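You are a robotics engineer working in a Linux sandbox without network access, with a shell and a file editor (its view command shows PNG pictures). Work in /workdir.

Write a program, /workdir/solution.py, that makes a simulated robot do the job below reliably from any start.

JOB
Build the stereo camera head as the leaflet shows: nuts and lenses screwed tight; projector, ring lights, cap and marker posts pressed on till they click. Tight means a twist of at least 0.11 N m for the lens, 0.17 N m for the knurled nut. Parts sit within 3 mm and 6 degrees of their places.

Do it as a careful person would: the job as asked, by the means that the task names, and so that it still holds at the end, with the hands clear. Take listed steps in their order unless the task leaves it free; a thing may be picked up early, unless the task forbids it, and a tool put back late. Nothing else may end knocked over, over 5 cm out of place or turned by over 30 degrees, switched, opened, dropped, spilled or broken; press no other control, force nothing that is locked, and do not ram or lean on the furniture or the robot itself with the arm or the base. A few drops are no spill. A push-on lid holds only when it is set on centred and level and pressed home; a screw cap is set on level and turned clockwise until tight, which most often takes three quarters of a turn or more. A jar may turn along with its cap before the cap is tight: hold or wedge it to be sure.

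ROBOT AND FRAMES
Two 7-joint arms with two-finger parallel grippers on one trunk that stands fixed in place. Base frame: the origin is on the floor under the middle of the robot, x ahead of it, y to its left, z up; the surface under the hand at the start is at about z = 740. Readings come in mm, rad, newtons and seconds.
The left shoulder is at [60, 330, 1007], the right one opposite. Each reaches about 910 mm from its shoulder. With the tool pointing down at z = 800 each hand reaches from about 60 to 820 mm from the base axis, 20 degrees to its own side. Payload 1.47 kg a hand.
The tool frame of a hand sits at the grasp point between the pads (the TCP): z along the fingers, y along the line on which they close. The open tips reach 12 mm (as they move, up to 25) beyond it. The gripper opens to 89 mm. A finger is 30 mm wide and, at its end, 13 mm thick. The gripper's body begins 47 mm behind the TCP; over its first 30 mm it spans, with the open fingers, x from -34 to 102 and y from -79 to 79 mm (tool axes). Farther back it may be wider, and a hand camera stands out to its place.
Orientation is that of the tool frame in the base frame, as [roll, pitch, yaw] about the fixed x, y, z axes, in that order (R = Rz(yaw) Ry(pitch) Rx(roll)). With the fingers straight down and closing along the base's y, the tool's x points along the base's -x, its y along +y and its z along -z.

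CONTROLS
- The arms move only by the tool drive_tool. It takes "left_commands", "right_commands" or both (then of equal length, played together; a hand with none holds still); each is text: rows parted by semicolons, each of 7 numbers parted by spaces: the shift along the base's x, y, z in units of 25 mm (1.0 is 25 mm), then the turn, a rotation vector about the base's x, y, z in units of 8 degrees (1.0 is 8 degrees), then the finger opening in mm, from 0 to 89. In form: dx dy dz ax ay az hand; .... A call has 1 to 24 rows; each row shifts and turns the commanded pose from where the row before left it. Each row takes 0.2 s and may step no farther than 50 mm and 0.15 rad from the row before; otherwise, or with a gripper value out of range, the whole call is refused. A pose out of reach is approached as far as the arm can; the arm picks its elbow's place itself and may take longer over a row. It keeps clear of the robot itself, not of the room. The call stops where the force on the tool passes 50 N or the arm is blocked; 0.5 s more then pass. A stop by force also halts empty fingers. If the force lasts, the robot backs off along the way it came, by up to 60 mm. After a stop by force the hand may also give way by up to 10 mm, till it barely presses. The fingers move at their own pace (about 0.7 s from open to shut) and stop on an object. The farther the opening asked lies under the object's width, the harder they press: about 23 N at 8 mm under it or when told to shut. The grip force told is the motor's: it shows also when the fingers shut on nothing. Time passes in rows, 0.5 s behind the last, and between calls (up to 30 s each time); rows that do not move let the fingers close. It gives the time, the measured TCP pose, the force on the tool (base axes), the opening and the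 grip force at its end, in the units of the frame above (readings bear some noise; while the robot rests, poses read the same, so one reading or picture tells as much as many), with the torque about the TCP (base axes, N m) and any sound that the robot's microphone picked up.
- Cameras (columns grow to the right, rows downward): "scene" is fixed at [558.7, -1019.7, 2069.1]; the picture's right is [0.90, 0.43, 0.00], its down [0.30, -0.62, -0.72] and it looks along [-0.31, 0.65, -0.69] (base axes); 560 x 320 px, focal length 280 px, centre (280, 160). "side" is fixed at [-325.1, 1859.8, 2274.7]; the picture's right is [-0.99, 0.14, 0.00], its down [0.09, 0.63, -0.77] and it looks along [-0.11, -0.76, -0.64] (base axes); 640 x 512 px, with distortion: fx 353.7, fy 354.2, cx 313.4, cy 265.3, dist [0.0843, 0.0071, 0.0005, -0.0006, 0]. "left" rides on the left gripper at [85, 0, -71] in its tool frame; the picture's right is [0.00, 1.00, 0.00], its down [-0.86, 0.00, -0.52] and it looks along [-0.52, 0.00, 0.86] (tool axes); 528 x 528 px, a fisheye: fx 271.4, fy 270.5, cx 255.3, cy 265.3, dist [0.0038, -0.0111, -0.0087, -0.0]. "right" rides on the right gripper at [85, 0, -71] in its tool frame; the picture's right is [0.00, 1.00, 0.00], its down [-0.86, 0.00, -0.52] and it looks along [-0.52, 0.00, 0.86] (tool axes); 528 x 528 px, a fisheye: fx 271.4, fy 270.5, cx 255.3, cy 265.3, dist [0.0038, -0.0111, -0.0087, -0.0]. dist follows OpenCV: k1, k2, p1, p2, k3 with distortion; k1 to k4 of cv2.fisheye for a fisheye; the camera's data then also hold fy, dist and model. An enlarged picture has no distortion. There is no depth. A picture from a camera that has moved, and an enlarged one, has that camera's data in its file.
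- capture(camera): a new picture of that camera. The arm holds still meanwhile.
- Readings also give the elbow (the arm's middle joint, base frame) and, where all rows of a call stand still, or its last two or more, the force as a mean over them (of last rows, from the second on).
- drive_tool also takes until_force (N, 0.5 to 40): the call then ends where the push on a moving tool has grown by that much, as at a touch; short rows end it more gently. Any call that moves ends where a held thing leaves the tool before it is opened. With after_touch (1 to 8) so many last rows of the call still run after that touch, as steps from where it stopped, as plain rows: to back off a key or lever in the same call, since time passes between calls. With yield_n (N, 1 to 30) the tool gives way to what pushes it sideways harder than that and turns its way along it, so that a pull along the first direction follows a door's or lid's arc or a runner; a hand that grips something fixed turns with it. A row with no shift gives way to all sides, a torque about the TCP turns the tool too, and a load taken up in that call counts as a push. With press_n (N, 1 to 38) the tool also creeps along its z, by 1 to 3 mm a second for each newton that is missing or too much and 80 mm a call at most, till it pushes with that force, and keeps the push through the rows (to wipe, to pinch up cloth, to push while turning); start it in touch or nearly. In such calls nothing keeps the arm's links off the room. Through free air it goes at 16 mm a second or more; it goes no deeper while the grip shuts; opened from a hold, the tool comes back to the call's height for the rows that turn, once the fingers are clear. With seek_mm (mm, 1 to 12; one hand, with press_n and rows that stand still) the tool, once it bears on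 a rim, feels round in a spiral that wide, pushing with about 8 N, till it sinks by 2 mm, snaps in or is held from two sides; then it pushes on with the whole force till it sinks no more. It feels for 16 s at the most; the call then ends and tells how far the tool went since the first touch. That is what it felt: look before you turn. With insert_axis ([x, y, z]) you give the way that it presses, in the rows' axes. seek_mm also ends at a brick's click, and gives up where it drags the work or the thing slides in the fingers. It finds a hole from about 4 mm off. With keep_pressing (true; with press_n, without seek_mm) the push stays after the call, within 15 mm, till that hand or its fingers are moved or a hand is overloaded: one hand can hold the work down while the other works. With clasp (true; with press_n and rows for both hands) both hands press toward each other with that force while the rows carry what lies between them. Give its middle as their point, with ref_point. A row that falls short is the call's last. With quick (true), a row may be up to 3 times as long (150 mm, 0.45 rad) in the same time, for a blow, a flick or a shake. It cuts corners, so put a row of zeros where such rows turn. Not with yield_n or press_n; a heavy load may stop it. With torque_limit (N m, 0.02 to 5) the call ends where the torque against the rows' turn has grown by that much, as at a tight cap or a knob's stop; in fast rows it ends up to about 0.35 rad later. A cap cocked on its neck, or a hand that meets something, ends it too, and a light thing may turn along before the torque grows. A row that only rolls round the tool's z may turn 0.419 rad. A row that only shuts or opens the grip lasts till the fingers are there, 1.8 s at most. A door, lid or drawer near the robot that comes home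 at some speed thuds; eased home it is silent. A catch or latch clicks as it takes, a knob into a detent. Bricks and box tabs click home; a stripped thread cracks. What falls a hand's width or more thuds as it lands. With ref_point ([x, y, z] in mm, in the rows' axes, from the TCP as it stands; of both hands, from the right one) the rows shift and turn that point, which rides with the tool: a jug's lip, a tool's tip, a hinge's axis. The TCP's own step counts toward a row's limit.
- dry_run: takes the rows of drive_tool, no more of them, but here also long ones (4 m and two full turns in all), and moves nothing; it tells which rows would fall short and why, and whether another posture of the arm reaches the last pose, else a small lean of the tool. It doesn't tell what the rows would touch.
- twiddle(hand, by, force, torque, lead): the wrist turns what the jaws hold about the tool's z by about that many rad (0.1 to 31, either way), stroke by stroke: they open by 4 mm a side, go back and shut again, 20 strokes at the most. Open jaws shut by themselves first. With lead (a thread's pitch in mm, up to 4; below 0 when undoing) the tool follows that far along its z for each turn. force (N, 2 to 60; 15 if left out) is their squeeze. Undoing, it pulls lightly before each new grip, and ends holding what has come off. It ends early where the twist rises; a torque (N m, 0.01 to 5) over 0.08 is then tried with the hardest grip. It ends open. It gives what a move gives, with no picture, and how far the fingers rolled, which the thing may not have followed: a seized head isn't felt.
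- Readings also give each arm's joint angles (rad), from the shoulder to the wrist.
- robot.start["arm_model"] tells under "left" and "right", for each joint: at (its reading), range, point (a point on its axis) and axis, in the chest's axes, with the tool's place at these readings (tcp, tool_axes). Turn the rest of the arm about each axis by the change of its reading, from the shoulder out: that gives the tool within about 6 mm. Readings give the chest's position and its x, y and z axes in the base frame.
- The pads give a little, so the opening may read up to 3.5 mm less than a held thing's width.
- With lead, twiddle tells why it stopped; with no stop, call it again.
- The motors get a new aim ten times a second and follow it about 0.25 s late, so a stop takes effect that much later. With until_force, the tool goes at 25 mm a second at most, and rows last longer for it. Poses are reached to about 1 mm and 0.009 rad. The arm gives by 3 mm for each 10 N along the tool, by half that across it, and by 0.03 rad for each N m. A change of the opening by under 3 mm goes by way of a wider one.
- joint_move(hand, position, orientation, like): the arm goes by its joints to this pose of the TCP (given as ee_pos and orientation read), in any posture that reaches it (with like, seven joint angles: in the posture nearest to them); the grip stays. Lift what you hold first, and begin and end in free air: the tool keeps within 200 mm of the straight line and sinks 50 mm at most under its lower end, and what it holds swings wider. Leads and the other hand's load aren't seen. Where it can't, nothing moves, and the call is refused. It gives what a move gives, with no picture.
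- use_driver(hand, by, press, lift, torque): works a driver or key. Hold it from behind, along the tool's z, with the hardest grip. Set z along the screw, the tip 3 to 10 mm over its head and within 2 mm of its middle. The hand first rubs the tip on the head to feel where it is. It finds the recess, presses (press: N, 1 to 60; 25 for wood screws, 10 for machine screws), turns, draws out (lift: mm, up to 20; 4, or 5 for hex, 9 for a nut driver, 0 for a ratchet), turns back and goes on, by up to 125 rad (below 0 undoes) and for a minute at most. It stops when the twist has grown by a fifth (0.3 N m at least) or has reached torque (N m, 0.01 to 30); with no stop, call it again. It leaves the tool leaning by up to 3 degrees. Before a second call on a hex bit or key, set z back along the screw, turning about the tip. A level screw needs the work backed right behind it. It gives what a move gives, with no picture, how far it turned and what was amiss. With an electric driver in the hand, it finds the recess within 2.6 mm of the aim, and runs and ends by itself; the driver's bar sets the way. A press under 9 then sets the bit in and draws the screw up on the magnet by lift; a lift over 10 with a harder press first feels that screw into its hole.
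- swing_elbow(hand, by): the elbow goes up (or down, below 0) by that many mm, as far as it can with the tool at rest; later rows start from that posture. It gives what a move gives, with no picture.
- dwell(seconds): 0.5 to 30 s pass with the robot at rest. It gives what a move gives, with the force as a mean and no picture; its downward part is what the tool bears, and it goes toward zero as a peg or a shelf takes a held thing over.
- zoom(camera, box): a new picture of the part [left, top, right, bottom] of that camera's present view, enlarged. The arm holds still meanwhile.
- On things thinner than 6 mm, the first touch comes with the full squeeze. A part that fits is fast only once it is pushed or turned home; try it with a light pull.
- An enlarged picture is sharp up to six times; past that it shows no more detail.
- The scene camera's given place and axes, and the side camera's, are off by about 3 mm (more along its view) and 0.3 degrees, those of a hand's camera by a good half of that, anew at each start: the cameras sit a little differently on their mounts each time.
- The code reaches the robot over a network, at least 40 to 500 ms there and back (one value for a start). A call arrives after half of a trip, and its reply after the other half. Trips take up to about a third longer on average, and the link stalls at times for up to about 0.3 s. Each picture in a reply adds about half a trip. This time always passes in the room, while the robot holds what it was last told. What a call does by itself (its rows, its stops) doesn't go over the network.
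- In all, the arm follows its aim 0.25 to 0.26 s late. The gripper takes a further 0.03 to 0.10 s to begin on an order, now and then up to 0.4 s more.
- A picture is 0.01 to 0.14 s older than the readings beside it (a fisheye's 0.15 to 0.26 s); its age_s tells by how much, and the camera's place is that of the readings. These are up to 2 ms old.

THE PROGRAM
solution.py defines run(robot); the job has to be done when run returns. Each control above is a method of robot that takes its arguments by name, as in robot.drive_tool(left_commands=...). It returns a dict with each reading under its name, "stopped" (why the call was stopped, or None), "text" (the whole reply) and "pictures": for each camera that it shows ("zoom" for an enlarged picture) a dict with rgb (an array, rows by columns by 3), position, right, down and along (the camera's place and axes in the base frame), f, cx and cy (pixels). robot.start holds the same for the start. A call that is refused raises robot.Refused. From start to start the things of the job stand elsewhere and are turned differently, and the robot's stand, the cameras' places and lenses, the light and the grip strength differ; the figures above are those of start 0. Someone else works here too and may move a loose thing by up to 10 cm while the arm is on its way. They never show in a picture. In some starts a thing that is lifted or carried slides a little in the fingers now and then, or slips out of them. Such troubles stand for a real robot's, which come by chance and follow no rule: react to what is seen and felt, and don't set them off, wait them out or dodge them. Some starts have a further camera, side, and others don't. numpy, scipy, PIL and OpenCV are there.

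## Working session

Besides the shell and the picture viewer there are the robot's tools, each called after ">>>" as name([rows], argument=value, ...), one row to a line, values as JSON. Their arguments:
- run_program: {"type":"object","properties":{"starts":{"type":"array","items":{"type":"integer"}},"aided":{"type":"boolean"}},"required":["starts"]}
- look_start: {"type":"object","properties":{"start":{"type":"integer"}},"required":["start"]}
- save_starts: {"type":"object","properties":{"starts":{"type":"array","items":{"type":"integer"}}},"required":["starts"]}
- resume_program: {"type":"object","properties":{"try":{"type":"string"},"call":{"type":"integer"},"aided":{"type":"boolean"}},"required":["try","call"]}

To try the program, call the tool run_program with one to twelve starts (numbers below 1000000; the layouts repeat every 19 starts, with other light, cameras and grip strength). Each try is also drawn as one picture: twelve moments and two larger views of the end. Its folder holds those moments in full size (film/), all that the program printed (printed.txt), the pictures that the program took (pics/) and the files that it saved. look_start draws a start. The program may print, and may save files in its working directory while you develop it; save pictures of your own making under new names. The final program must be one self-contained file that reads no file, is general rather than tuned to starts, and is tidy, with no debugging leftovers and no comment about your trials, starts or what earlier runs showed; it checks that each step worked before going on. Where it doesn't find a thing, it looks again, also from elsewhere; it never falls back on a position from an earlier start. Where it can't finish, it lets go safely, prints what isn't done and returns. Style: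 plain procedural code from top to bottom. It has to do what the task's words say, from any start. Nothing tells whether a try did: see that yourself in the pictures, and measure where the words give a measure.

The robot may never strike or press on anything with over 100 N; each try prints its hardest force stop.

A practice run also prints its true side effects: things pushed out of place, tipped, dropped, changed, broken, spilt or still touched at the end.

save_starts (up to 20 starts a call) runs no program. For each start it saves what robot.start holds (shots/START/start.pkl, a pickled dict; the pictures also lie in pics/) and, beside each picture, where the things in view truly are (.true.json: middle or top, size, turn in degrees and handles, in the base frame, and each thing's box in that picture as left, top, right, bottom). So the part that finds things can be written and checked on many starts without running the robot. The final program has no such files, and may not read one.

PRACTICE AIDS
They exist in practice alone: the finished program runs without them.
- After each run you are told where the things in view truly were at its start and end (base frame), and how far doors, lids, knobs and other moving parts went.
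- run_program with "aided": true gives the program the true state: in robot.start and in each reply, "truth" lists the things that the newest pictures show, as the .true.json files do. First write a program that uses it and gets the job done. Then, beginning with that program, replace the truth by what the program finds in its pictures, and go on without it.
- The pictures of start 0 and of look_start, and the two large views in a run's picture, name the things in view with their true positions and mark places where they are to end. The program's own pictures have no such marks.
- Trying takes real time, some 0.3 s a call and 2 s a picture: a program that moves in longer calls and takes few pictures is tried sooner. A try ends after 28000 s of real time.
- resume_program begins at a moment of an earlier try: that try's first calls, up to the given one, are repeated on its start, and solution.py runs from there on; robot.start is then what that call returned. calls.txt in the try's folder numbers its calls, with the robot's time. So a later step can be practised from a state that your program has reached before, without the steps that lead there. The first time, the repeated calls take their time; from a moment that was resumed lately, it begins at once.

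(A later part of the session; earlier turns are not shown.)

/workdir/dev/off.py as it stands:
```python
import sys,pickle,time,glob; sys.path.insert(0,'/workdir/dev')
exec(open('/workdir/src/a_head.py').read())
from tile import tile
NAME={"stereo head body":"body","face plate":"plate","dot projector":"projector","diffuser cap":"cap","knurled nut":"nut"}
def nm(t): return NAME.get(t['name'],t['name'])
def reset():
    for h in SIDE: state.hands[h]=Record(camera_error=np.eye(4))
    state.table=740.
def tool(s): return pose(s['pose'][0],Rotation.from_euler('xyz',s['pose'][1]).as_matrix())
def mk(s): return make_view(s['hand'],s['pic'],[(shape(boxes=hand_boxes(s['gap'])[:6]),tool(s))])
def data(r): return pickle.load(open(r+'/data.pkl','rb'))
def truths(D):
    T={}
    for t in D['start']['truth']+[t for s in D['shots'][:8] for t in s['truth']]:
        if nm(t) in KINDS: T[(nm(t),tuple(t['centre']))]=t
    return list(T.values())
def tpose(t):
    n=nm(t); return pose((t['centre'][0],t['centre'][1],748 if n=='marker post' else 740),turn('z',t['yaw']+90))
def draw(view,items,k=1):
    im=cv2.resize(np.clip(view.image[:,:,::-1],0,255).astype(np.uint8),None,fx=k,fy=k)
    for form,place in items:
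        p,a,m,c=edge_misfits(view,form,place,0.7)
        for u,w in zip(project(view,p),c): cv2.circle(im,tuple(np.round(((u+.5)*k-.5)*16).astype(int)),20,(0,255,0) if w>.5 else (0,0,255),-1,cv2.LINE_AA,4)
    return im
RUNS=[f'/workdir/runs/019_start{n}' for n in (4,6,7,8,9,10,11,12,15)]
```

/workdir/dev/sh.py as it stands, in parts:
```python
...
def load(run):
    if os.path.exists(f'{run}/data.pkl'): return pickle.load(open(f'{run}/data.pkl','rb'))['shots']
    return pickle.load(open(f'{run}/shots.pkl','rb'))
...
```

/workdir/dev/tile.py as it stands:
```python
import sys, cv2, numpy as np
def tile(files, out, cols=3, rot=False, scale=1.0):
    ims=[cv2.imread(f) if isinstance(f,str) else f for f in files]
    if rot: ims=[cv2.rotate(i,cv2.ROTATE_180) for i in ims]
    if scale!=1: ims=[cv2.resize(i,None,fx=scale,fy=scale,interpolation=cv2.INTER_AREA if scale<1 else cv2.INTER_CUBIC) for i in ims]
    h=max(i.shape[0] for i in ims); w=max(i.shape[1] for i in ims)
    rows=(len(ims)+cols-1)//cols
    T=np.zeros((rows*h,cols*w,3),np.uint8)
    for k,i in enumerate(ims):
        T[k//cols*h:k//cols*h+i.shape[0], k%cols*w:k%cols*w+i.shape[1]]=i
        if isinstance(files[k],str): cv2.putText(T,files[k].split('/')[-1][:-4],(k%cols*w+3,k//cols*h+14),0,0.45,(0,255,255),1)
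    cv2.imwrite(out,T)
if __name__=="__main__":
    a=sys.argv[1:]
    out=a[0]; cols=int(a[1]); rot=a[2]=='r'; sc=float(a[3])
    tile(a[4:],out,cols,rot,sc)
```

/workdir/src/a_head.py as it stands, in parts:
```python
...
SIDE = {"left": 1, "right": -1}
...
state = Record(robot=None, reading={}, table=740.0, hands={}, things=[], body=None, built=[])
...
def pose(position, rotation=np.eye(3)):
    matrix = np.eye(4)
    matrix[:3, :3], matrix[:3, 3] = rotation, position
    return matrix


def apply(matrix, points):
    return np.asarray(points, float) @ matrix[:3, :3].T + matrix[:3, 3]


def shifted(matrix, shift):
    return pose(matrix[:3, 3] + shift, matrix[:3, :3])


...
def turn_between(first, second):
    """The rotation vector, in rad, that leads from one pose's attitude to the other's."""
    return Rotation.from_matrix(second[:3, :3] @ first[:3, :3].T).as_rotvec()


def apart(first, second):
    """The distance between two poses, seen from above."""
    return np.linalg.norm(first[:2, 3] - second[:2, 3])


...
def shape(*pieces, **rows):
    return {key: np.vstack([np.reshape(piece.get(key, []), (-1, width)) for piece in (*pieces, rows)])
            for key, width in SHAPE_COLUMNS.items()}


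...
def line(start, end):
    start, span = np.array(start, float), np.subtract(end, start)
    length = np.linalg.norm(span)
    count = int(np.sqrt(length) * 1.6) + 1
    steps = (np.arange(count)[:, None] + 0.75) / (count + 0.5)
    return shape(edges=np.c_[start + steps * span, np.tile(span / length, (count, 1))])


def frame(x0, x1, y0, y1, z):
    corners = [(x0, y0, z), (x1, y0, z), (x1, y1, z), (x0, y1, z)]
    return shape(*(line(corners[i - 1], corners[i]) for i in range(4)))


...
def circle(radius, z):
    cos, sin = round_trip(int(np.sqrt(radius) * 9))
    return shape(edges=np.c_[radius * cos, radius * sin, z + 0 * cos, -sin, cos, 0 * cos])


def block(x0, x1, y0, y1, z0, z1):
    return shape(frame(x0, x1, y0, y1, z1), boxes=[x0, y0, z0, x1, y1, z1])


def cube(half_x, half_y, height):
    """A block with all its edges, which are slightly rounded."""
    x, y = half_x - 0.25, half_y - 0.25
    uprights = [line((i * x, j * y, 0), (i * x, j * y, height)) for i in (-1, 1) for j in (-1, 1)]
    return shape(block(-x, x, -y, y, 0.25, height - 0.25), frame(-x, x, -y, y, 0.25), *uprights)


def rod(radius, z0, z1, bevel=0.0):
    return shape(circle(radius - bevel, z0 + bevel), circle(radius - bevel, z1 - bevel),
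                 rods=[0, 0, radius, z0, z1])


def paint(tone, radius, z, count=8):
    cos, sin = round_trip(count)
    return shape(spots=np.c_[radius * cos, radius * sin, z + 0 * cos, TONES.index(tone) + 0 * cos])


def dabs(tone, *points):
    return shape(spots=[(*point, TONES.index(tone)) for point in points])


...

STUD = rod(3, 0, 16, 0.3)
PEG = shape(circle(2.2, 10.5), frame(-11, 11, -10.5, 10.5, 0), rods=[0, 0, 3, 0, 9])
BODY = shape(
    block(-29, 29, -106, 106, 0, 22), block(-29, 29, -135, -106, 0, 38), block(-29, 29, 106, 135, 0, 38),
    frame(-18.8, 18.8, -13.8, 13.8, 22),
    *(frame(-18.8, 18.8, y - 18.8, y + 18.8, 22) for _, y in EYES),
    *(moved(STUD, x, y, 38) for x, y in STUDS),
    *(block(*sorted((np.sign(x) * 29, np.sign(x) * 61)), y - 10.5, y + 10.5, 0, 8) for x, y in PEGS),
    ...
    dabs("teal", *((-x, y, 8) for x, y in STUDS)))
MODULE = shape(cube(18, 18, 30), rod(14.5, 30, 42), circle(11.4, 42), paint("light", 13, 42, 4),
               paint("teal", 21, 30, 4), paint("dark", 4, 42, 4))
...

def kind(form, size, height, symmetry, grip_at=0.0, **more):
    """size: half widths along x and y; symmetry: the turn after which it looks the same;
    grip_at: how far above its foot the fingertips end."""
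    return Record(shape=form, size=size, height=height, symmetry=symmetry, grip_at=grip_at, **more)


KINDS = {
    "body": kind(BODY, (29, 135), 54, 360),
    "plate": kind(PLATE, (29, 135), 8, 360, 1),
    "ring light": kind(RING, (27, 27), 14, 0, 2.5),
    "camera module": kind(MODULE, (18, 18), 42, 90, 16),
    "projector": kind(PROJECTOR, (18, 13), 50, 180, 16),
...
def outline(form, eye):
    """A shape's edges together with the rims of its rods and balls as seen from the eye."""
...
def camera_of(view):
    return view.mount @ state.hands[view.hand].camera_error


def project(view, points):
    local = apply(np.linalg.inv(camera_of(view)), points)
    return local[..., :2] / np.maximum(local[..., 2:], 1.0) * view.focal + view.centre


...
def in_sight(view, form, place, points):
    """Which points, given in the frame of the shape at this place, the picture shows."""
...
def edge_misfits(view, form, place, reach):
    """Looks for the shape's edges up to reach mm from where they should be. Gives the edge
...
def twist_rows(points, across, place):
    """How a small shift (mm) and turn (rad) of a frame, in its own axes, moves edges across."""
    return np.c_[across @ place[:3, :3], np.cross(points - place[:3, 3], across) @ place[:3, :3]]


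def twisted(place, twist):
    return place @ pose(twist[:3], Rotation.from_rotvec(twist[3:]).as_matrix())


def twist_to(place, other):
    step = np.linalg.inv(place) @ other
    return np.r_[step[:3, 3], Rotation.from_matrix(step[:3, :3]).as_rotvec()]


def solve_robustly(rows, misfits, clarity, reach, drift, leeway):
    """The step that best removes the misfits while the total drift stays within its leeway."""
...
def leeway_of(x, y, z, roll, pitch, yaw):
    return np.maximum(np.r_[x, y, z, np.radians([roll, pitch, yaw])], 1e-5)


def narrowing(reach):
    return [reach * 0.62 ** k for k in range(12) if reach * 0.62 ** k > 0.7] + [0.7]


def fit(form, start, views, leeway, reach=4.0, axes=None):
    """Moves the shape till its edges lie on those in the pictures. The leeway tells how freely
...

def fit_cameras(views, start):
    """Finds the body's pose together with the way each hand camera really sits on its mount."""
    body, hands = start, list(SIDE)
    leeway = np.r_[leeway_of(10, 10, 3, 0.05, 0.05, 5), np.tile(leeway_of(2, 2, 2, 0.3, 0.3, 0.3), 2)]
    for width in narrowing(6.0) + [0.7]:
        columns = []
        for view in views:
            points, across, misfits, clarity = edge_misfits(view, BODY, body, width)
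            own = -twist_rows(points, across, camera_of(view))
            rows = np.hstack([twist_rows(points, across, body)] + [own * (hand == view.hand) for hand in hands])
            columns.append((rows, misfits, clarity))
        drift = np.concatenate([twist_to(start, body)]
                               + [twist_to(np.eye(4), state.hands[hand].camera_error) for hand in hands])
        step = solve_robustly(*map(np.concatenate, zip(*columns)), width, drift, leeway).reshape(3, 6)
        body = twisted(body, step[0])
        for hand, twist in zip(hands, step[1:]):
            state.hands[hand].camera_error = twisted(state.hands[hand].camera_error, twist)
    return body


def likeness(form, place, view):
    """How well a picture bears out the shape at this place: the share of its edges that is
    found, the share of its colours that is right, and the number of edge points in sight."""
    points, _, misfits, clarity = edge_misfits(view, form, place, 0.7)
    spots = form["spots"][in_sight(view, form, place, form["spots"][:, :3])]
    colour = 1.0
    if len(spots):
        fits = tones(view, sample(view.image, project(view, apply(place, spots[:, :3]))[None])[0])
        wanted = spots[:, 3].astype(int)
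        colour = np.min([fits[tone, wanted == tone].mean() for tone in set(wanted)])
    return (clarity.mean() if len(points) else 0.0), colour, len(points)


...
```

View /workdir/v/a.png

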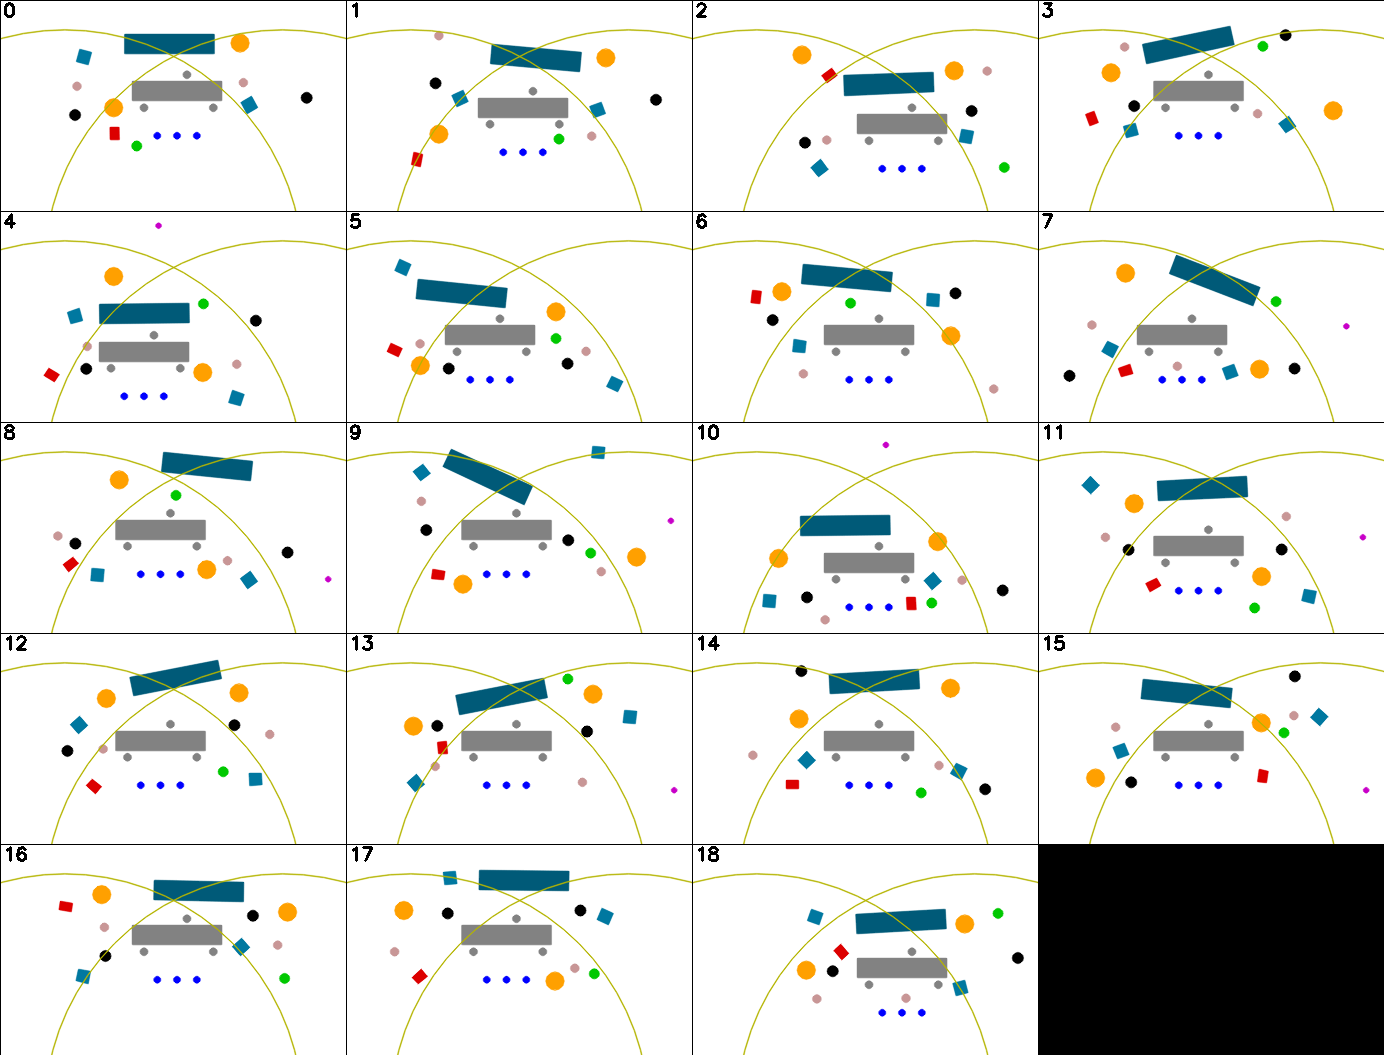

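```bash
cd /workdir && python3 - <<'E'
s=open('src/a_head.py').read()
a=s.index("def fit_cameras"); b=s.index("def likeness(")
s=s[:a]+'''def fit_cameras(views, start):
    """Finds the body's pose together with the way each hand camera really sits on its mount.
    The arm's reading for each picture may be a little off as well."""
    sources = [*SIDE, *range(len(views))]
    leeway = np.r_[leeway_of(10, 10, 1.5, 0.03, 0.03, 5), np.tile(leeway_of(1.3, 1.3, 3, 0.17, 0.17, 0.17), 2),
                   np.tile(leeway_of(0.5, 0.5, 0.5, 0.06, 0.06, 0.06), len(views))]
    twists, mounts = np.zeros((1 + len(sources), 6)), [view.mount for view in views]
    for width in narrowing(6.0) + [0.7]:
        columns, body = [], twisted(start, twists[0])
        for number, view in enumerate(views):
            points, across, misfits, clarity = edge_misfits(view, BODY, body, width)
            own = -twist_rows(points, across, camera_of(view))
            rows = [twist_rows(points, across, body)] + [own * (source in (view.hand, number)) for source in sources]
            columns.append((np.hstack(rows), misfits, clarity))
        twists += solve_robustly(*map(np.concatenate, zip(*columns)), width, twists.ravel(), leeway).reshape(-1, 6)
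        for hand, twist in zip(SIDE, twists[1:]):
            state.hands[hand].camera_error = twisted(np.eye(4), twist)
        for view, mount, twist in zip(views, mounts, twists[3:]):
            view.mount = twisted(mount, twist)
    return twisted(start, twists[0])


'''+s[b:]
s=s.replace("block(-29, 29, -106, 106, 0, 22), block(-29, 29, -135, -106, 0, 38), block(-29, 29, 106, 135, 0, 38),",
"shape(*(line((x, -106, 22), (x, 106, 22)) for x in (-29, 29)), boxes=[-29, -106, 0, 29, 106, 22]),\n    block(-29, 29, -135, -106, 0, 38), block(-29, 29, 106, 135, 0, 38),")
open('src/a_head.py','w').write(s)
E
cat >> dev/off.py <<'E'
def calibrated(r):
    D=data(r); V=[mk(s) for s in D['shots']]; T=truths(D); reset()
    tb=tpose([t for t in T if nm(t)=='body'][0])
    b=fit_cameras([V[i] for i in list(range(8))+[8,9,10,12,13,14]],shifted(tb,(1,-1,0)))
    return D,V,T,b,tb
np.set_printoptions(precision=2,suppress=True,linewidth=200)
E
cat > dev/t6.py <<'E'
exec(open('/workdir/dev/off.py').read())
R={}
for r in RUNS:
    D,V,T,b,tb=calibrated(r); e=twist_to(tb,b); ce=[twist_to(np.eye(4),state.hands[h].camera_error) for h in SIDE]
    print(r[-3:],'body',e[:3],np.degrees(e[5]).round(2),'L',ce[0][:3],np.degrees(ce[0][3:]),'R',ce[1][:3],np.degrees(ce[1][3:]))
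    for s,v in zip(D['shots'],V):
        if ' ' not in s['tag']: continue
        step,name=s['tag'].split(' ',1); name=NAME.get(name,name)
        if step not in('close','gripped','carried'): continue
        ts=[t for t in s['truth'] if nm(t)==name]
        if not ts: continue
        t=min(ts,key=lambda t:np.hypot(*(t['centre'][:2]-tool(s)[:2,3]))); P=tpose(t); K=KINDS[name]
        if t['tilt']>0.5: continue
        if step=='carried': P[2,3]=t['centre'][2]-K.height/2
        A=tool(s)[:3,:3]
        f1=fit(K.shape,P,[v],leeway_of(3,3,0.01,.01,.01,5 if K.symmetry else .01),3,A)
        f2=fit(K.shape,f1,[v],leeway_of(5,5,5,5,5,5 if K.symmetry else .01),1.5,A)
        d1=A.T@(f1[:3,3]-P[:3,3]); d2=A.T@(f2[:3,3]-f1[:3,3]); w=np.degrees(A.T@turn_between(f1,f2))
        R.setdefault((name,step),[]).append(np.r_[d1[:2],d2,w[:2],likeness(K.shape,f1,v)])
for k in sorted(R):
    a=np.array(R[k]); print(k,len(a),'\n    mean',a.mean(0),'\n     std',a.std(0),'min',a[:,7:9].min(0))
E
python3 dev/t6.py; grep -h "heard" runs/019_start7/printed.txt | head -2; grep -h -A1 "twiddle" runs/01[4-7]_start0/printed.txt | cut -c1-330 | head -6
```

```text
rt4 body [ 0.34 -0.07  0.81] -0.08 L [ 1.41 -0.76 -1.53] [ 0.02 -0.01  0.03] R [ 0.72 -1.02 -0.38] [-0.06 -0.02  0.11]
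rt6 body [-0.03  0.1  -0.29] -0.02 L [ 0.63  0.91 -4.78] [ 0.12  0.06 -0.02] R [-0.49 -1.33  2.  ] [ 0.06  0.11 -0.04]
rt7 body [-0.32  0.02 -0.39] 0.1 L [ 0.66 -0.48  0.25] [ 0.13 -0.1  -0.  ] R [-0.9   0.99 -0.45] [-0.   -0.04  0.01]
rt8 body [ 1.1  -0.41 -0.19] -0.12 L [ 0.22 -0.24  3.1 ] [-0.01 -0.06  0.23] R [ 0.12  0.45 -3.  ] [-0.03  0.05  0.07]
rt9 body [ 0.36 -0.83 -0.33] 0.02 L [0.39 0.24 0.23] [ 0.04  0.07 -0.02] R [-0.83  0.19 -0.33] [ 0.08 -0.15  0.07]
t10 body [ 0.63  0.45 -1.1 ] 0.03 L [1.18 2.22 0.76] [-0.12 -0.14  0.1 ] R [-0.28 -0.8  -1.21] [0.04 0.16 0.2 ]
t11 body [ 0.33  0.43 -0.34] -0.09 L [ 0.41  0.11 -1.03] [-0.09 -0.01 -0.07] R [-1.8   0.06  0.05] [-0.    0.06  0.16]
t12 body [ 0.56  0.52 -0.16] -0.07 L [ 1.7  -0.33 -2.76] [0.06 0.05 0.15] R [-0.61 -0.41 -0.24] [ 0.08 -0.15 -0.08]
t15 body [ 0.17 -0.31 -0.91] -0.15 L [ 0.24  1.76 -0.32] [-0.04 -0.05 -0.05] R [ 0.45 -0.63 -0.2 ] [-0.16  0.02 -0.01]
('camera module', 'carried') 9 
    mean [ -0.79  -0.04   0.34   0.    -0.55  -0.01  -0.27   0.88   0.83 132.33] 
     std [1.08 0.68 0.55 0.08 0.59 0.12 0.12 0.08 0.18 5.79] min [0.78 0.5 ]
('camera module', 'close') 9 
    mean [ -0.62  -0.26   0.34  -0.03  -0.55   0.06  -0.01   0.95   0.52 155.89] 
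     std [0.45 0.78 0.34 0.06 0.52 0.09 0.28 0.03 0.15 0.74] min [0.89 0.29]
('camera module', 'gripped') 9 
    mean [ -0.91  -0.1    0.65  -0.02  -0.68   0.06  -0.03   0.92   0.76 133.  ] 
     std [0.71 0.8  0.51 0.09 0.47 0.16 0.32 0.06 0.22 4.78] min [0.82 0.5 ]
('cap', 'carried') 7 
    mean [-0.21  0.02  1.11 -0.02 -1.53  0.08 -0.45  0.72  0.41 33.86] 
     std [ 0.57  0.42  0.64  0.06  0.85  0.34  0.41  0.31  0.29 13.84] min [0. 0.]
('cap', 'close') 8 
    mean [-0.36  0.04  0.79  0.02 -1.66 -0.12 -0.25  0.86  1.   53.38] 
     std [ 0.59  0.56  0.34  0.05  0.76  0.37  0.35  0.32  0.   20.17] min [0. 1.]
('cap', 'gripped') 7 
    mean [-0.39 -0.1   1.37  0.03 -1.85 -0.08 -0.34  0.78  0.68 34.57] 
     std [ 0.62  0.36  0.71  0.1   0.96  0.53  0.37  0.33  0.24 14.31] min [0.   0.22]
('lens', 'carried') 8 
    mean [  0.19  -0.11   2.41  -0.08  -2.29   0.09   1.7    0.58   1.   117.38] 
     std [0.62 0.54 0.71 0.24 0.97 0.26 0.65 0.03 0.   4.24] min [0.55 1.  ]
('lens', 'close') 9 
    mean [  0.06   0.17   2.04   0.06  -2.07   0.     1.49   0.71   0.89 132.89] 
     std [ 0.88  0.49  0.79  0.16  0.97  0.36  0.53  0.21  0.31 13.05] min [0.13 0.  ]
('lens', 'gripped') 8 
    mean [ -0.13  -0.03   2.99   0.15  -2.09  -0.05   2.05   0.64   0.99 116.88] 
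     std [0.5  0.51 0.56 0.2  0.76 0.32 0.79 0.05 0.02 2.76] min [0.56 0.93]
('marker post', 'carried') 3 
    mean [-0.58 -0.04  1.06 -0.01 -0.09  0.01  0.87  0.84  0.04 71.33] 
     std [0.1  0.38 0.66 0.13 0.32 0.2  0.33 0.05 0.04 0.47] min [0.77 0.  ]
('marker post', 'close') 9 
    mean [-1.    0.07  1.16  0.03 -0.5  -0.03  0.7   0.84  1.   78.67] 
     std [0.75 0.48 0.38 0.07 0.51 0.08 0.08 0.04 0.   0.47] min [0.78 1.  ]
('marker post', 'gripped') 7 
    mean [-1.02  0.05  1.19 -0.1  -0.23  0.15  0.84  0.79  0.05 70.86] 
     std [0.77 0.39 0.33 0.2  0.37 0.3  0.14 0.02 0.05 0.99] min [0.76 0.  ]
('nut', 'carried') 3 
    mean [-0.24 -0.28  1.8   0.   -2.09 -0.06 -0.33  0.61  0.81 34.67] 
     std [ 0.33  0.56  1.28  0.03  1.48  0.21  0.25  0.43  0.15 24.51] min [0.   0.63]
('nut', 'close') 9 
    mean [-0.65 -0.    2.09  0.   -3.34 -0.32  0.88  0.98  1.   75.  ] 
     std [0.5  0.59 0.39 0.18 0.52 0.68 0.31 0.01 0.   0.  ] min [0.97 1.  ]
('nut', 'gripped') 3 
    mean [-0.58 -0.02  1.65  0.26 -1.78 -0.65  0.21  0.6   1.   34.67] 
     std [ 0.42  0.67  1.19  0.2   1.27  0.48  0.15  0.43  0.   24.51] min [0. 1.]
('plate', 'carried') 7 
    mean [ -0.21  -0.76   0.33  -0.    -0.3    0.06   0.07   0.92   0.97 329.43] 
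     std [1.08 0.47 0.58 0.05 0.8  0.24 0.08 0.07 0.04 8.97] min [0.76 0.9 ]
('plate', 'close') 7 
    mean [ -0.35  -0.37   0.31   0.02  -0.38  -0.11   0.09   0.92   1.   391.14] 
     std [1.03 0.29 0.54 0.05 0.96 0.1  0.08 0.05 0.   4.55] min [0.81 1.  ]
('plate', 'gripped') 7 
    mean [ -0.37  -0.5    0.37   0.01  -0.49  -0.02   0.08   0.9    0.97 328.43] 
     std [ 1.01  0.64  0.48  0.05  0.61  0.12  0.1   0.06  0.03 10.01] min [0.77 0.93]
('projector', 'carried') 4 
    mean [ -0.41   0.64   0.45   0.04  -0.27  -0.07   0.57   0.88   0.68 116.25] 
     std [0.33 1.1  0.45 0.22 0.86 0.36 0.65 0.12 0.2  9.34] min [0.66 0.45]
('projector', 'close') 6 
    mean [  0.08   0.41   0.59  -0.04  -0.85   0.04   0.02   0.87   0.96 130.33] 
     std [ 0.58  0.91  0.49  0.12  0.68  0.13  0.42  0.06  0.09 31.46] min [0.78 0.75]
('projector', 'gripped') 5 
    mean [ -0.43   0.22   0.63   0.04  -0.18  -0.07   0.86   0.9    0.56 117.8 ] 
     std [0.35 1.05 0.29 0.18 0.19 0.26 0.28 0.04 0.46 8.47] min [0.83 0.  ]
('ring light', 'carried') 9 
    mean [-1.   -0.41  0.88 -0.04 -1.06  0.02 -0.11  0.63  0.5  90.22] 
     std [ 1.    0.37  0.57  0.18  0.59  0.23  0.09  0.25  0.2  32.03] min [0.   0.34]
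('ring light', 'close') 9 
    mean [ -0.52  -0.37   0.45  -0.02  -1.28   0.03  -0.4    0.97   1.   115.44] 
     std [0.52 0.62 0.21 0.04 0.58 0.1  0.06 0.06 0.   0.5 ] min [0.81 1.  ]
('ring light', 'gripped') 9 
    mean [-0.79 -0.32  0.65 -0.01 -1.01  0.03 -0.16  0.81  0.86 88.89] 
     std [ 0.61  0.47  0.4   0.09  0.65  0.13  0.09  0.3   0.09 31.61] min [0.   0.66]
195 seek l [444.7 192.  831. ] F[0.8, 0.7, -0.8] T[-0.05, -0.02, -0.01] gap 17.8/27.0 J7 -1.84 {'stopped': 'stopped in row 3 (left hand): it sank and bears again, or is held from two sides; the commanded pose is now th', 'the left tool went since the first touch': '[-2.1, 0.7, -10.9]', 'heard': 'snap'}
260 twiddle {'by': 3, 'lead': 1.0, 'torque': 0.24} l [604.1 111.6 817.9] F[0.3, 0.5, 1.2] T[0.02, 0.01, 0.03] gap 0.0/18.5 J7 -3.06 {'stopped': 'the grip shut on nothing', 'fingers rolled': '0.0', 'strokes': '0'}
        {'stopped': 'the grip shut on nothing'}
--
293 twiddle {'by': 2, 'lead': 1.0, 'torque': 0.24} l [600.  109.1 811.7] F[-0.4, -0.7, -0.5] T[0.0, 0.01, -0.01] gap 36.8/0.1 J7 1.901 {'stopped': 'the twist at the wrist rose to the torque asked for', 'fingers rolled': '0.035', 'strokes': '2'}
        {'stopped': 'the twist at the wrist rose to the torque asked for'}
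--
```

```bash
cd /workdir && cat > dev/t7.py <<'E'
exec(open('/workdir/dev/off.py').read())
items=[]
for r in RUNS:
    D,V,T,b,tb=calibrated(r)
    for s,v in zip(D['shots'],V):
        if ' ' not in s['tag']: continue
        step,name=s['tag'].split(' ',1); name=NAME.get(name,name)
        if step not in('close','gripped','carried'): continue
        ts=[t for t in s['truth'] if nm(t)==name]
        if not ts: continue
        t=min(ts,key=lambda t:np.hypot(*(t['centre'][:2]-tool(s)[:2,3]))); P=tpose(t); K=KINDS[name]
        if t['tilt']>0.5 or apart(P,tool(s))>8: continue
        if step=='carried': P[2,3]=t['centre'][2]-K.height/2
        v.mount=camera_of(v)
        items.append((name,step,r[-3:],dict(vars(v),image=v.image.astype(np.float16)),P,tool(s)))
pickle.dump(items,open('/workdir/dev/items.pkl','wb'))
E
python3 dev/t7.py
cat > dev/t8.py <<'E'
exec(open('/workdir/dev/off.py').read())
reset(); I=pickle.load(open('/workdir/dev/items.pkl','rb')); ims=[]
for name in sys.argv[1:]:
  for step,k in (('close',0),('carried',1)):
    n,st,r,v,P,Tl=[i for i in I if i[0]==name and i[1]==step][k]; v=Record(**v); v.image=v.image.astype(np.float32); K=KINDS[name]
    f=fit(K.shape,P,[v],leeway_of(3,3,.3,.01,.01,5 if K.symmetry else .01),3)
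    v.image=np.clip((v.image/255)**0.7*255,0,255).astype(np.float32)
    im=draw(v,[(K.shape,f)],2); c=project(v,apply(f,(0,0,K.height/2)))*2; R=int(max(K.height*0.42,K.size[0]*1.25)*v.focal/np.linalg.norm(v.mount[:3,3]-apply(f,(0,0,K.height/2)))*2*1.35)
    im=cv2.getRectSubPix(im,(2*R,2*R),tuple(map(float,c))); ims.append(cv2.rotate(cv2.resize(im,(480,480)),cv2.ROTATE_180))
tile(ims,'/workdir/v/a.png',4)
E
python3 dev/t8.py lens nut cap "marker post"
```

```text
(no output)
```

View /workdir/v/a.png

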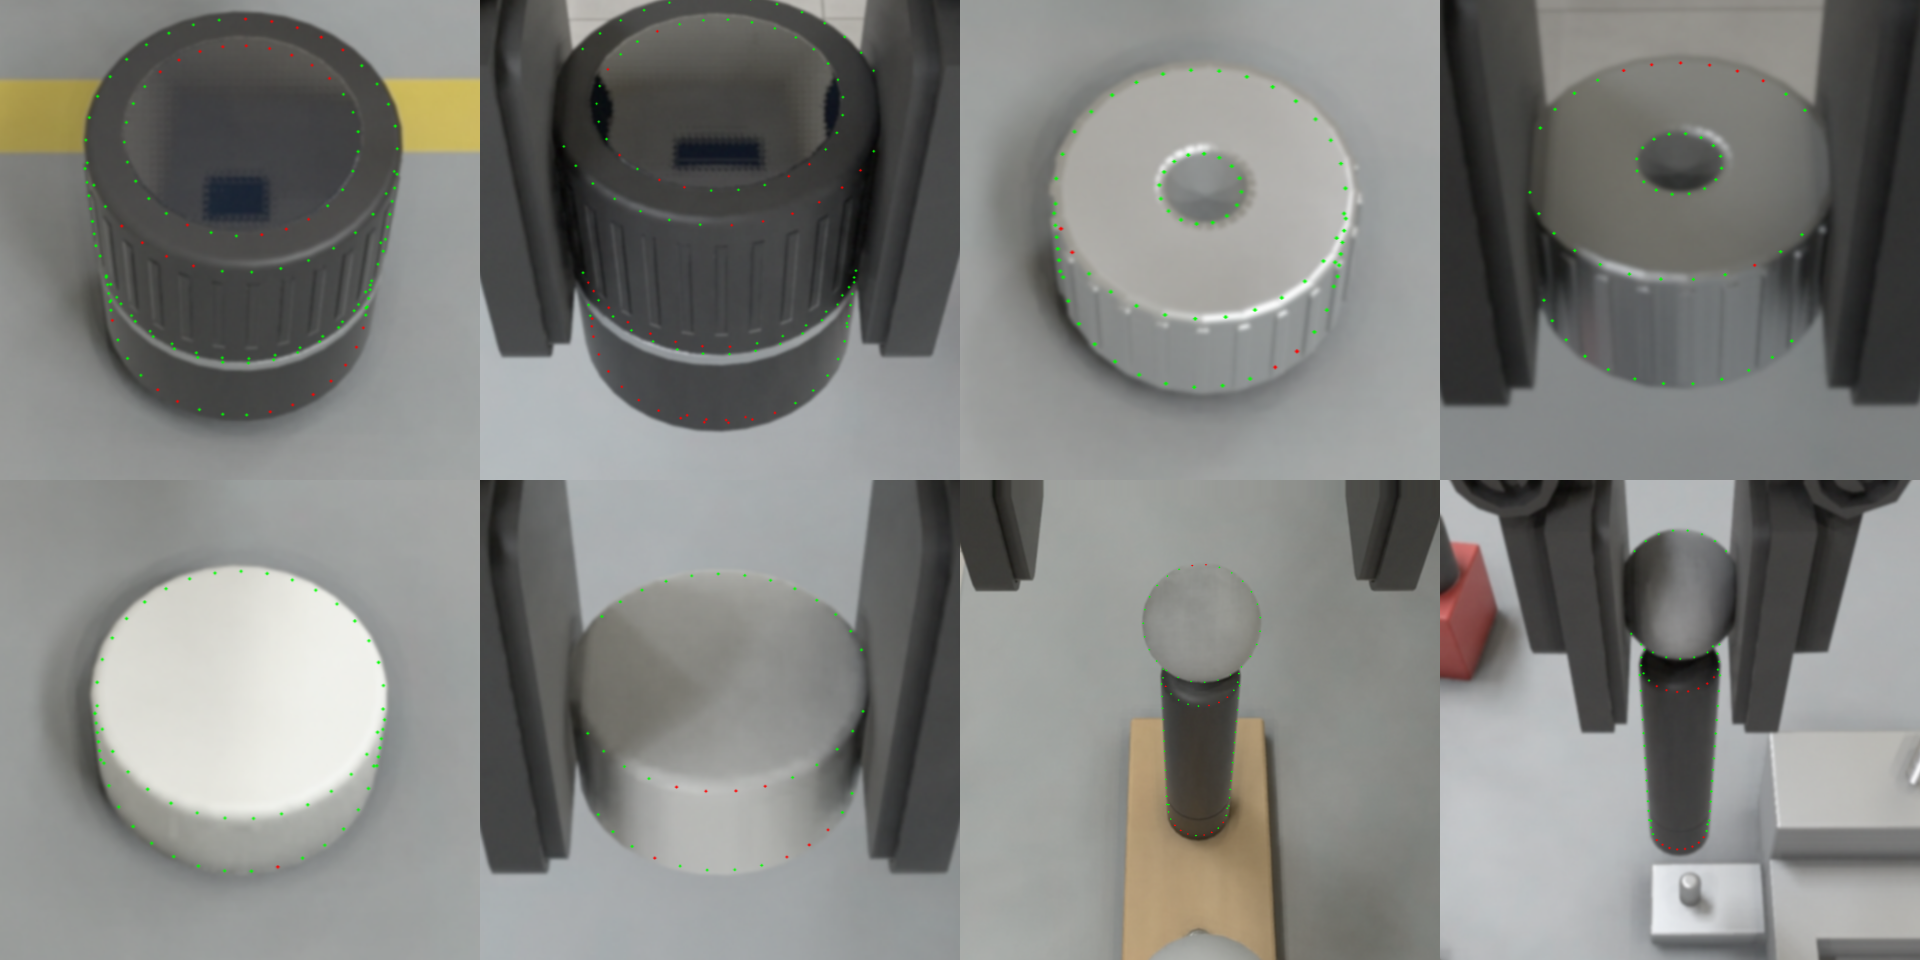

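```bash
cd /workdir && cat > dev/t9.py <<'E'
exec(open('/workdir/dev/off.py').read())
reset(); I=pickle.load(open('/workdir/dev/items.pkl','rb'))
def cube2(x,y,z0,z1):
    return shape(block(-x,x,-y,y,z0,z1),frame(-x,x,-y,y,z0),*[line((i*x,j*y,z0),(i*x,j*y,z1)) for i in(-1,1) for j in(-1,1)])
def drum(r,z0,z1,r0,r1): return shape(circle(r0,z0),circle(r1,z1),rods=[0,0,r,z0,z1])
M={
'lens':(lambda p: shape(drum(p[0],p[1],p[2],p[0],p[3]),drum(p[4],p[5],p[6],p[4],p[4]),circle(p[7],p[8]),rod(11,0,5)),[16,20.5,39,15.9,15.5,5,19,12,39.3]),
'nut':(lambda p: shape(drum(p[0],p[1],p[2],p[0],p[3]),circle(p[4],p[2]),rod(7.5,0,3)),[12.4,3.8,17,12.3,3.6]),
'cap':(lambda p: drum(p[0],p[1],p[2],p[0],p[3]),[14.5,0,12.6,14.4]),
'marker post':(lambda p: shape(drum(p[0],p[1],p[2],p[0],p[0]),balls=[0,0,p[3],p[4]]),[7,-0.5,58,71.5,9.5]),
'ring light':(lambda p: shape(drum(p[0],p[1],p[2],p[0],p[0]),circle(p[3],p[2])),[27,0,14,17]),
'camera module':(lambda p: shape(cube2(p[0],p[0],p[1],p[2]),rod(p[3],30,p[4]),circle(p[5],p[4])),[17.75,.25,29.75,14.5,42,11.4]),
'projector':(lambda p: shape(cube2(p[0],p[1],p[2],p[3]),drum(p[4],30,p[5],p[4],p[6]),circle(p[7],p[5])),[17.75,12.75,.25,29.75,11,49.8,10.8,7]),
}
for name in sys.argv[1:]:
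    make,p0=M[name]; p0=np.array(p0,float); p=p0.copy(); K=KINDS[name]
    items=[i for i in I if i[0]==name and i[1]!='carried']
    views=[Record(**dict(i[3],image=i[3]['image'].astype(np.float32))) for i in items]; poses=[i[4] for i in items]
    lee=leeway_of(1.0,1.0,.4,.01,.01,3 if K.symmetry else .01)
    for it,reach in enumerate((2,1.5,1.2,1,.8,.7,.7)):
        form=make(p); H=np.diag(np.full(len(p),1/1.0**2)); g=-H@(p-p0); sig=0.2*3; allm=[]
        for k,v in enumerate(views):
            if it==0: poses[k]=fit(form,poses[k],[v],lee,2.5)
            P=poses[k]; eye=apply(np.linalg.inv(P),v.mount[:3,3]); e0=outline(form,eye); mask=in_sight(v,form,P,e0[:,:3])
            pts,ac,m,c=edge_misfits(v,form,P,reach)
            if len(pts)<10: continue
            J=[]
            for j in range(len(p)):
                q=p.copy(); q[j]+=1e-5; J.append((((outline(make(q),eye)-e0)[mask,:3]/1e-5)@P[:3,:3].T*ac).sum(1))
            J=np.array(J).T; A=twist_rows(pts,ac,P); w=c/(1+(m/(.25*reach))**2)/sig**2
            S=np.diag(1/lee**2); dr=twist_to(items[k][4],P)
            AA=A.T@(A*w[:,None])+S; AJ=A.T@(J*w[:,None]); ga=A.T@(w*m)-S@dr
            H+=J.T@(J*w[:,None])-AJ.T@np.linalg.solve(AA,AJ); g+=J.T@(w*m)-AJ.T@np.linalg.solve(AA,ga)
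            v.back=(AA,AJ,ga); allm.append((np.median(np.abs(m[c>.5])) if (c>.5).any() else 0,c.mean()))
        d=np.linalg.solve(H,g); p+=d
        for k,v in enumerate(views):
            if hasattr(v,'back'): AA,AJ,ga=v.back; poses[k]=twisted(poses[k],np.linalg.solve(AA,ga-AJ@d))
    print(name,len(views),p,'+-',np.sqrt(np.diag(np.linalg.inv(H))),np.mean(allm,0))
E
python3 dev/t9.py lens nut cap "marker post" "ring light" "camera module" projector
```

```text
lens 16 [16.09 20.46 39.27 15.75 16.01  5.64 20.28 11.86 39.79] +- [0.06 0.3  0.23 0.06 0.05 0.33 0.29 0.05 0.23] [0.06 0.88]
nut 11 [12.35  4.92 17.73 12.2   3.5 ] +- [0.07 0.45 0.38 0.06 0.07] [0.11 0.98]
cap 13 [14.46  0.88 13.04 14.37] +- [0.07 0.4  0.32 0.05] [0.08 0.97]
marker post 16 [ 6.93  0.33 58.64 72.41  9.47] +- [0.03 0.44 0.41 0.26 0.04] [0.07 0.9 ]
ring light 17 [26.98  1.17 14.95 17.11] +- [0.06 0.32 0.26 0.05] [0.04 0.98]
camera module 18 [17.79  0.02 29.78 14.55 42.12 11.51] +- [0.03 0.18 0.15 0.03 0.1  0.03] [0.05 0.94]
projector 10 [17.93 12.46 -0.64 29.97 10.96 50.35  9.79  7.02] +- [0.05 0.1  0.27 0.18 0.05 0.13 0.07 0.06] [0.07 0.93]
```

```bash
cd /workdir && python3 - <<'E'
s=open('src/a_head.py').read()
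a=s.index("MODULE = shape("); b=s.index("def kind(")
s=s[:a]+'''MODULE = shape(cube(18, 18, 30), rod(14.55, 30, 42.1), circle(11.5, 42.1), paint("light", 13, 42, 4),
               paint("teal", 21, 30, 4), paint("dark", 4, 42, 4))
PROJECTOR = shape(cube(18, 12.8, 30), rod(11, 30, 50.3, 1.2), circle(7, 50.3), paint("dark", 6, 50, 4),
                  dabs("red", *((x, y, 30) for x in (-15, 15) for y in (-9, 0, 9))))
NUT = shape(rod(12.4, 4.2, 17, 0.15), circle(3.5, 17), rod(7.5, 0, 4), paint("light", 8, 17))
LENS = shape(rod(16.05, 5.2, 38.8, 0.3), circle(16.05, 20), circle(11.85, 39.3), rod(11, 0, 5),
             paint("dark", 14, 39), paint("dark", 6, 39, 4))
RING = shape(rod(27, 0.2, 14), circle(17.1, 14), paint("white", 18.7, 14, 7), paint("white", 25.5, 14))
CAP = shape(rod(14.5, 0.4, 12.6, 0.1), paint("white", 11, 12.6), paint("white", 1.5, 12.6, 4))
POST = shape(rod(6.95, -0.2, 58), paint("light", 4, 80.5, 4), paint("dark", 7, 25), paint("dark", 7, 45),
             balls=[0, 0, 71.8, 9.5])


'''+s[b:]
s=s.replace('''    return shape(circle(radius - bevel, z0 + bevel), circle(radius - bevel, z1 - bevel),
                 rods=[0, 0, radius, z0, z1])''','''    return shape(circle(radius, z0), circle(radius - bevel, z1), rods=[0, 0, radius, z0, z1])''')
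s=s.replace("STUD = rod(3, 0, 16, 0.3)","STUD = rod(3, 0.3, 15.8, 0.3)")
open('src/a_head.py','w').write(s)
E
cat > dev/t10.py <<'E'
exec(open('/workdir/dev/off.py').read())
reset(); I=pickle.load(open('/workdir/dev/items.pkl','rb')); R={}
rng=np.random.default_rng(0)
for name,step,r,v,P,Tl in I:
    v=Record(**dict(v,image=v['image'].astype(np.float32))); K=KINDS[name]; A=Tl[:3,:3]; y=5 if K.symmetry else .01
    f1=fit(K.shape,P,[v],leeway_of(3,3,0.01,.01,.01,y),3,A)
    f2=fit(K.shape,f1,[v],leeway_of(5,5,5,5,5,y),1.5,A)
    row=np.r_[(A.T@(f1[:3,3]-P[:3,3]))[:2],A.T@(f2[:3,3]-f1[:3,3]),np.degrees(A.T@turn_between(f1,f2))[:2],likeness(K.shape,f1,v)[:2]]
    ok=0
    if step!='close':
        for k in range(4):
            ax=rng.normal(size=3); ax/=np.linalg.norm(ax); mid=pose((0,0,K.grip_at+8))
            s=shifted(f2@mid@pose((0,0,0),Rotation.from_rotvec(ax*np.radians(5)).as_matrix())@np.linalg.inv(mid),(0,0,rng.uniform(2,7)))
            f3=fit(K.shape,s,[v],leeway_of(5,1.5,8,5,5,y),6,A); ok+=np.linalg.norm(f3[:3,3]-f2[:3,3])<0.7
    R.setdefault((name,step=='close'),[]).append(np.r_[row,ok/4])
for k in sorted(R):
    a=np.array(R[k]); print(k,len(a),'\n    mean',a.mean(0),'\n     std',a.std(0),'min',a[:,7:9].min(0))
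E
python3 dev/t10.py
```

```text
('camera module', False) 18 
    mean [-0.84 -0.08  0.32 -0.02 -0.3   0.05  0.03  0.9   0.79  0.93] 
     std [0.95 0.74 0.58 0.1  0.53 0.15 0.26 0.07 0.2  0.23] min [0.78 0.5 ]
('camera module', True) 9 
    mean [-0.59 -0.26  0.19 -0.03 -0.14  0.05  0.16  0.95  0.51  0.  ] 
     std [0.46 0.77 0.35 0.05 0.52 0.07 0.28 0.03 0.13 0.  ] min [0.89 0.29]
('cap', False) 12 
    mean [-0.4  -0.05 -0.09  0.01 -0.09  0.08 -0.77  0.93  0.46  0.79] 
     std [0.74 0.43 0.61 0.09 0.71 0.48 0.41 0.05 0.26 0.32] min [0.78 0.  ]
('cap', True) 7 
    mean [-0.36  0.09 -0.05  0.03  0.1  -0.24 -0.04  0.98  1.    0.  ] 
     std [0.66 0.59 0.36 0.06 0.65 0.44 0.28 0.01 0.   0.  ] min [0.97 1.  ]
('lens', False) 16 
    mean [-0.71 -0.04  0.46 -0.02 -0.65  0.04 -0.12  0.84  1.    0.62] 
     std [0.78 0.7  0.43 0.1  0.58 0.22 0.11 0.04 0.01 0.31] min [0.72 0.98]
('lens', True) 8 
    mean [-0.5   0.1   0.22  0.   -0.52  0.02 -0.15  0.87  1.    0.  ] 
     std [0.58 0.48 0.35 0.02 0.63 0.06 0.14 0.03 0.   0.  ] min [0.83 1.  ]
('marker post', False) 10 
    mean [-0.55  0.    0.13 -0.06  0.03  0.12  0.21  0.89  0.05  0.85] 
     std [0.61 0.39 0.35 0.14 0.4  0.28 0.22 0.02 0.05 0.23] min [0.87 0.  ]
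('marker post', True) 9 
    mean [-0.77  0.07  0.37  0.01 -0.39 -0.01  0.15  0.9   1.    0.  ] 
     std [0.74 0.48 0.34 0.06 0.51 0.08 0.08 0.02 0.   0.  ] min [0.87 1.  ]
('nut', False) 4 
    mean [-0.72 -0.2   1.05  0.13 -1.22 -0.54  0.09  0.96  0.86  0.75] 
     std [0.39 0.86 0.16 0.14 0.22 0.54 1.09 0.03 0.15 0.31] min [0.91 0.64]
('nut', True) 9 
    mean [-0.7  -0.11  0.28  0.07 -0.37 -0.21  0.37  0.99  1.    0.  ] 
     std [0.47 0.64 0.38 0.15 0.73 0.61 0.16 0.01 0.   0.  ] min [0.97 1.  ]
('plate', False) 14 
    mean [-0.3  -0.63  0.35 -0.   -0.4   0.02  0.08  0.91  0.97  0.8 ] 
     std [1.06 0.57 0.55 0.05 0.72 0.2  0.09 0.06 0.03 0.19] min [0.76 0.9 ]
('plate', True) 7 
    mean [-0.35 -0.37  0.31  0.02 -0.38 -0.11  0.09  0.92  1.    0.  ] 
     std [1.03 0.3  0.54 0.05 0.96 0.1  0.08 0.05 0.   0.  ] min [0.81 1.  ]
('projector', False) 9 
    mean [-0.48  0.4   0.59  0.01  0.02 -0.03  0.83  0.92  0.62  0.92] 
     std [0.43 1.09 0.48 0.19 0.54 0.27 0.29 0.1  0.38 0.12] min [0.67 0.  ]
('projector', True) 5 
    mean [ 0.13  0.35  0.67  0.02 -0.51 -0.02  0.46  0.91  0.95  0.  ] 
     std [0.34 1.   0.15 0.08 0.26 0.11 0.14 0.05 0.1  0.  ] min [0.81 0.75]
('ring light', False) 16 
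    mean [-1.07 -0.4   0.72 -0.04 -0.89  0.04 -0.01  0.84  0.64  0.92] 
     std [0.79 0.44 0.43 0.13 0.53 0.2  0.08 0.14 0.22 0.19] min [0.57 0.34]
('ring light', True) 9 
    mean [-0.6  -0.38  0.34 -0.01 -0.82  0.03 -0.18  0.99  1.    0.  ] 
     std [0.54 0.62 0.25 0.04 0.57 0.12 0.06 0.01 0.   0.  ] min [0.98 1.  ]
```

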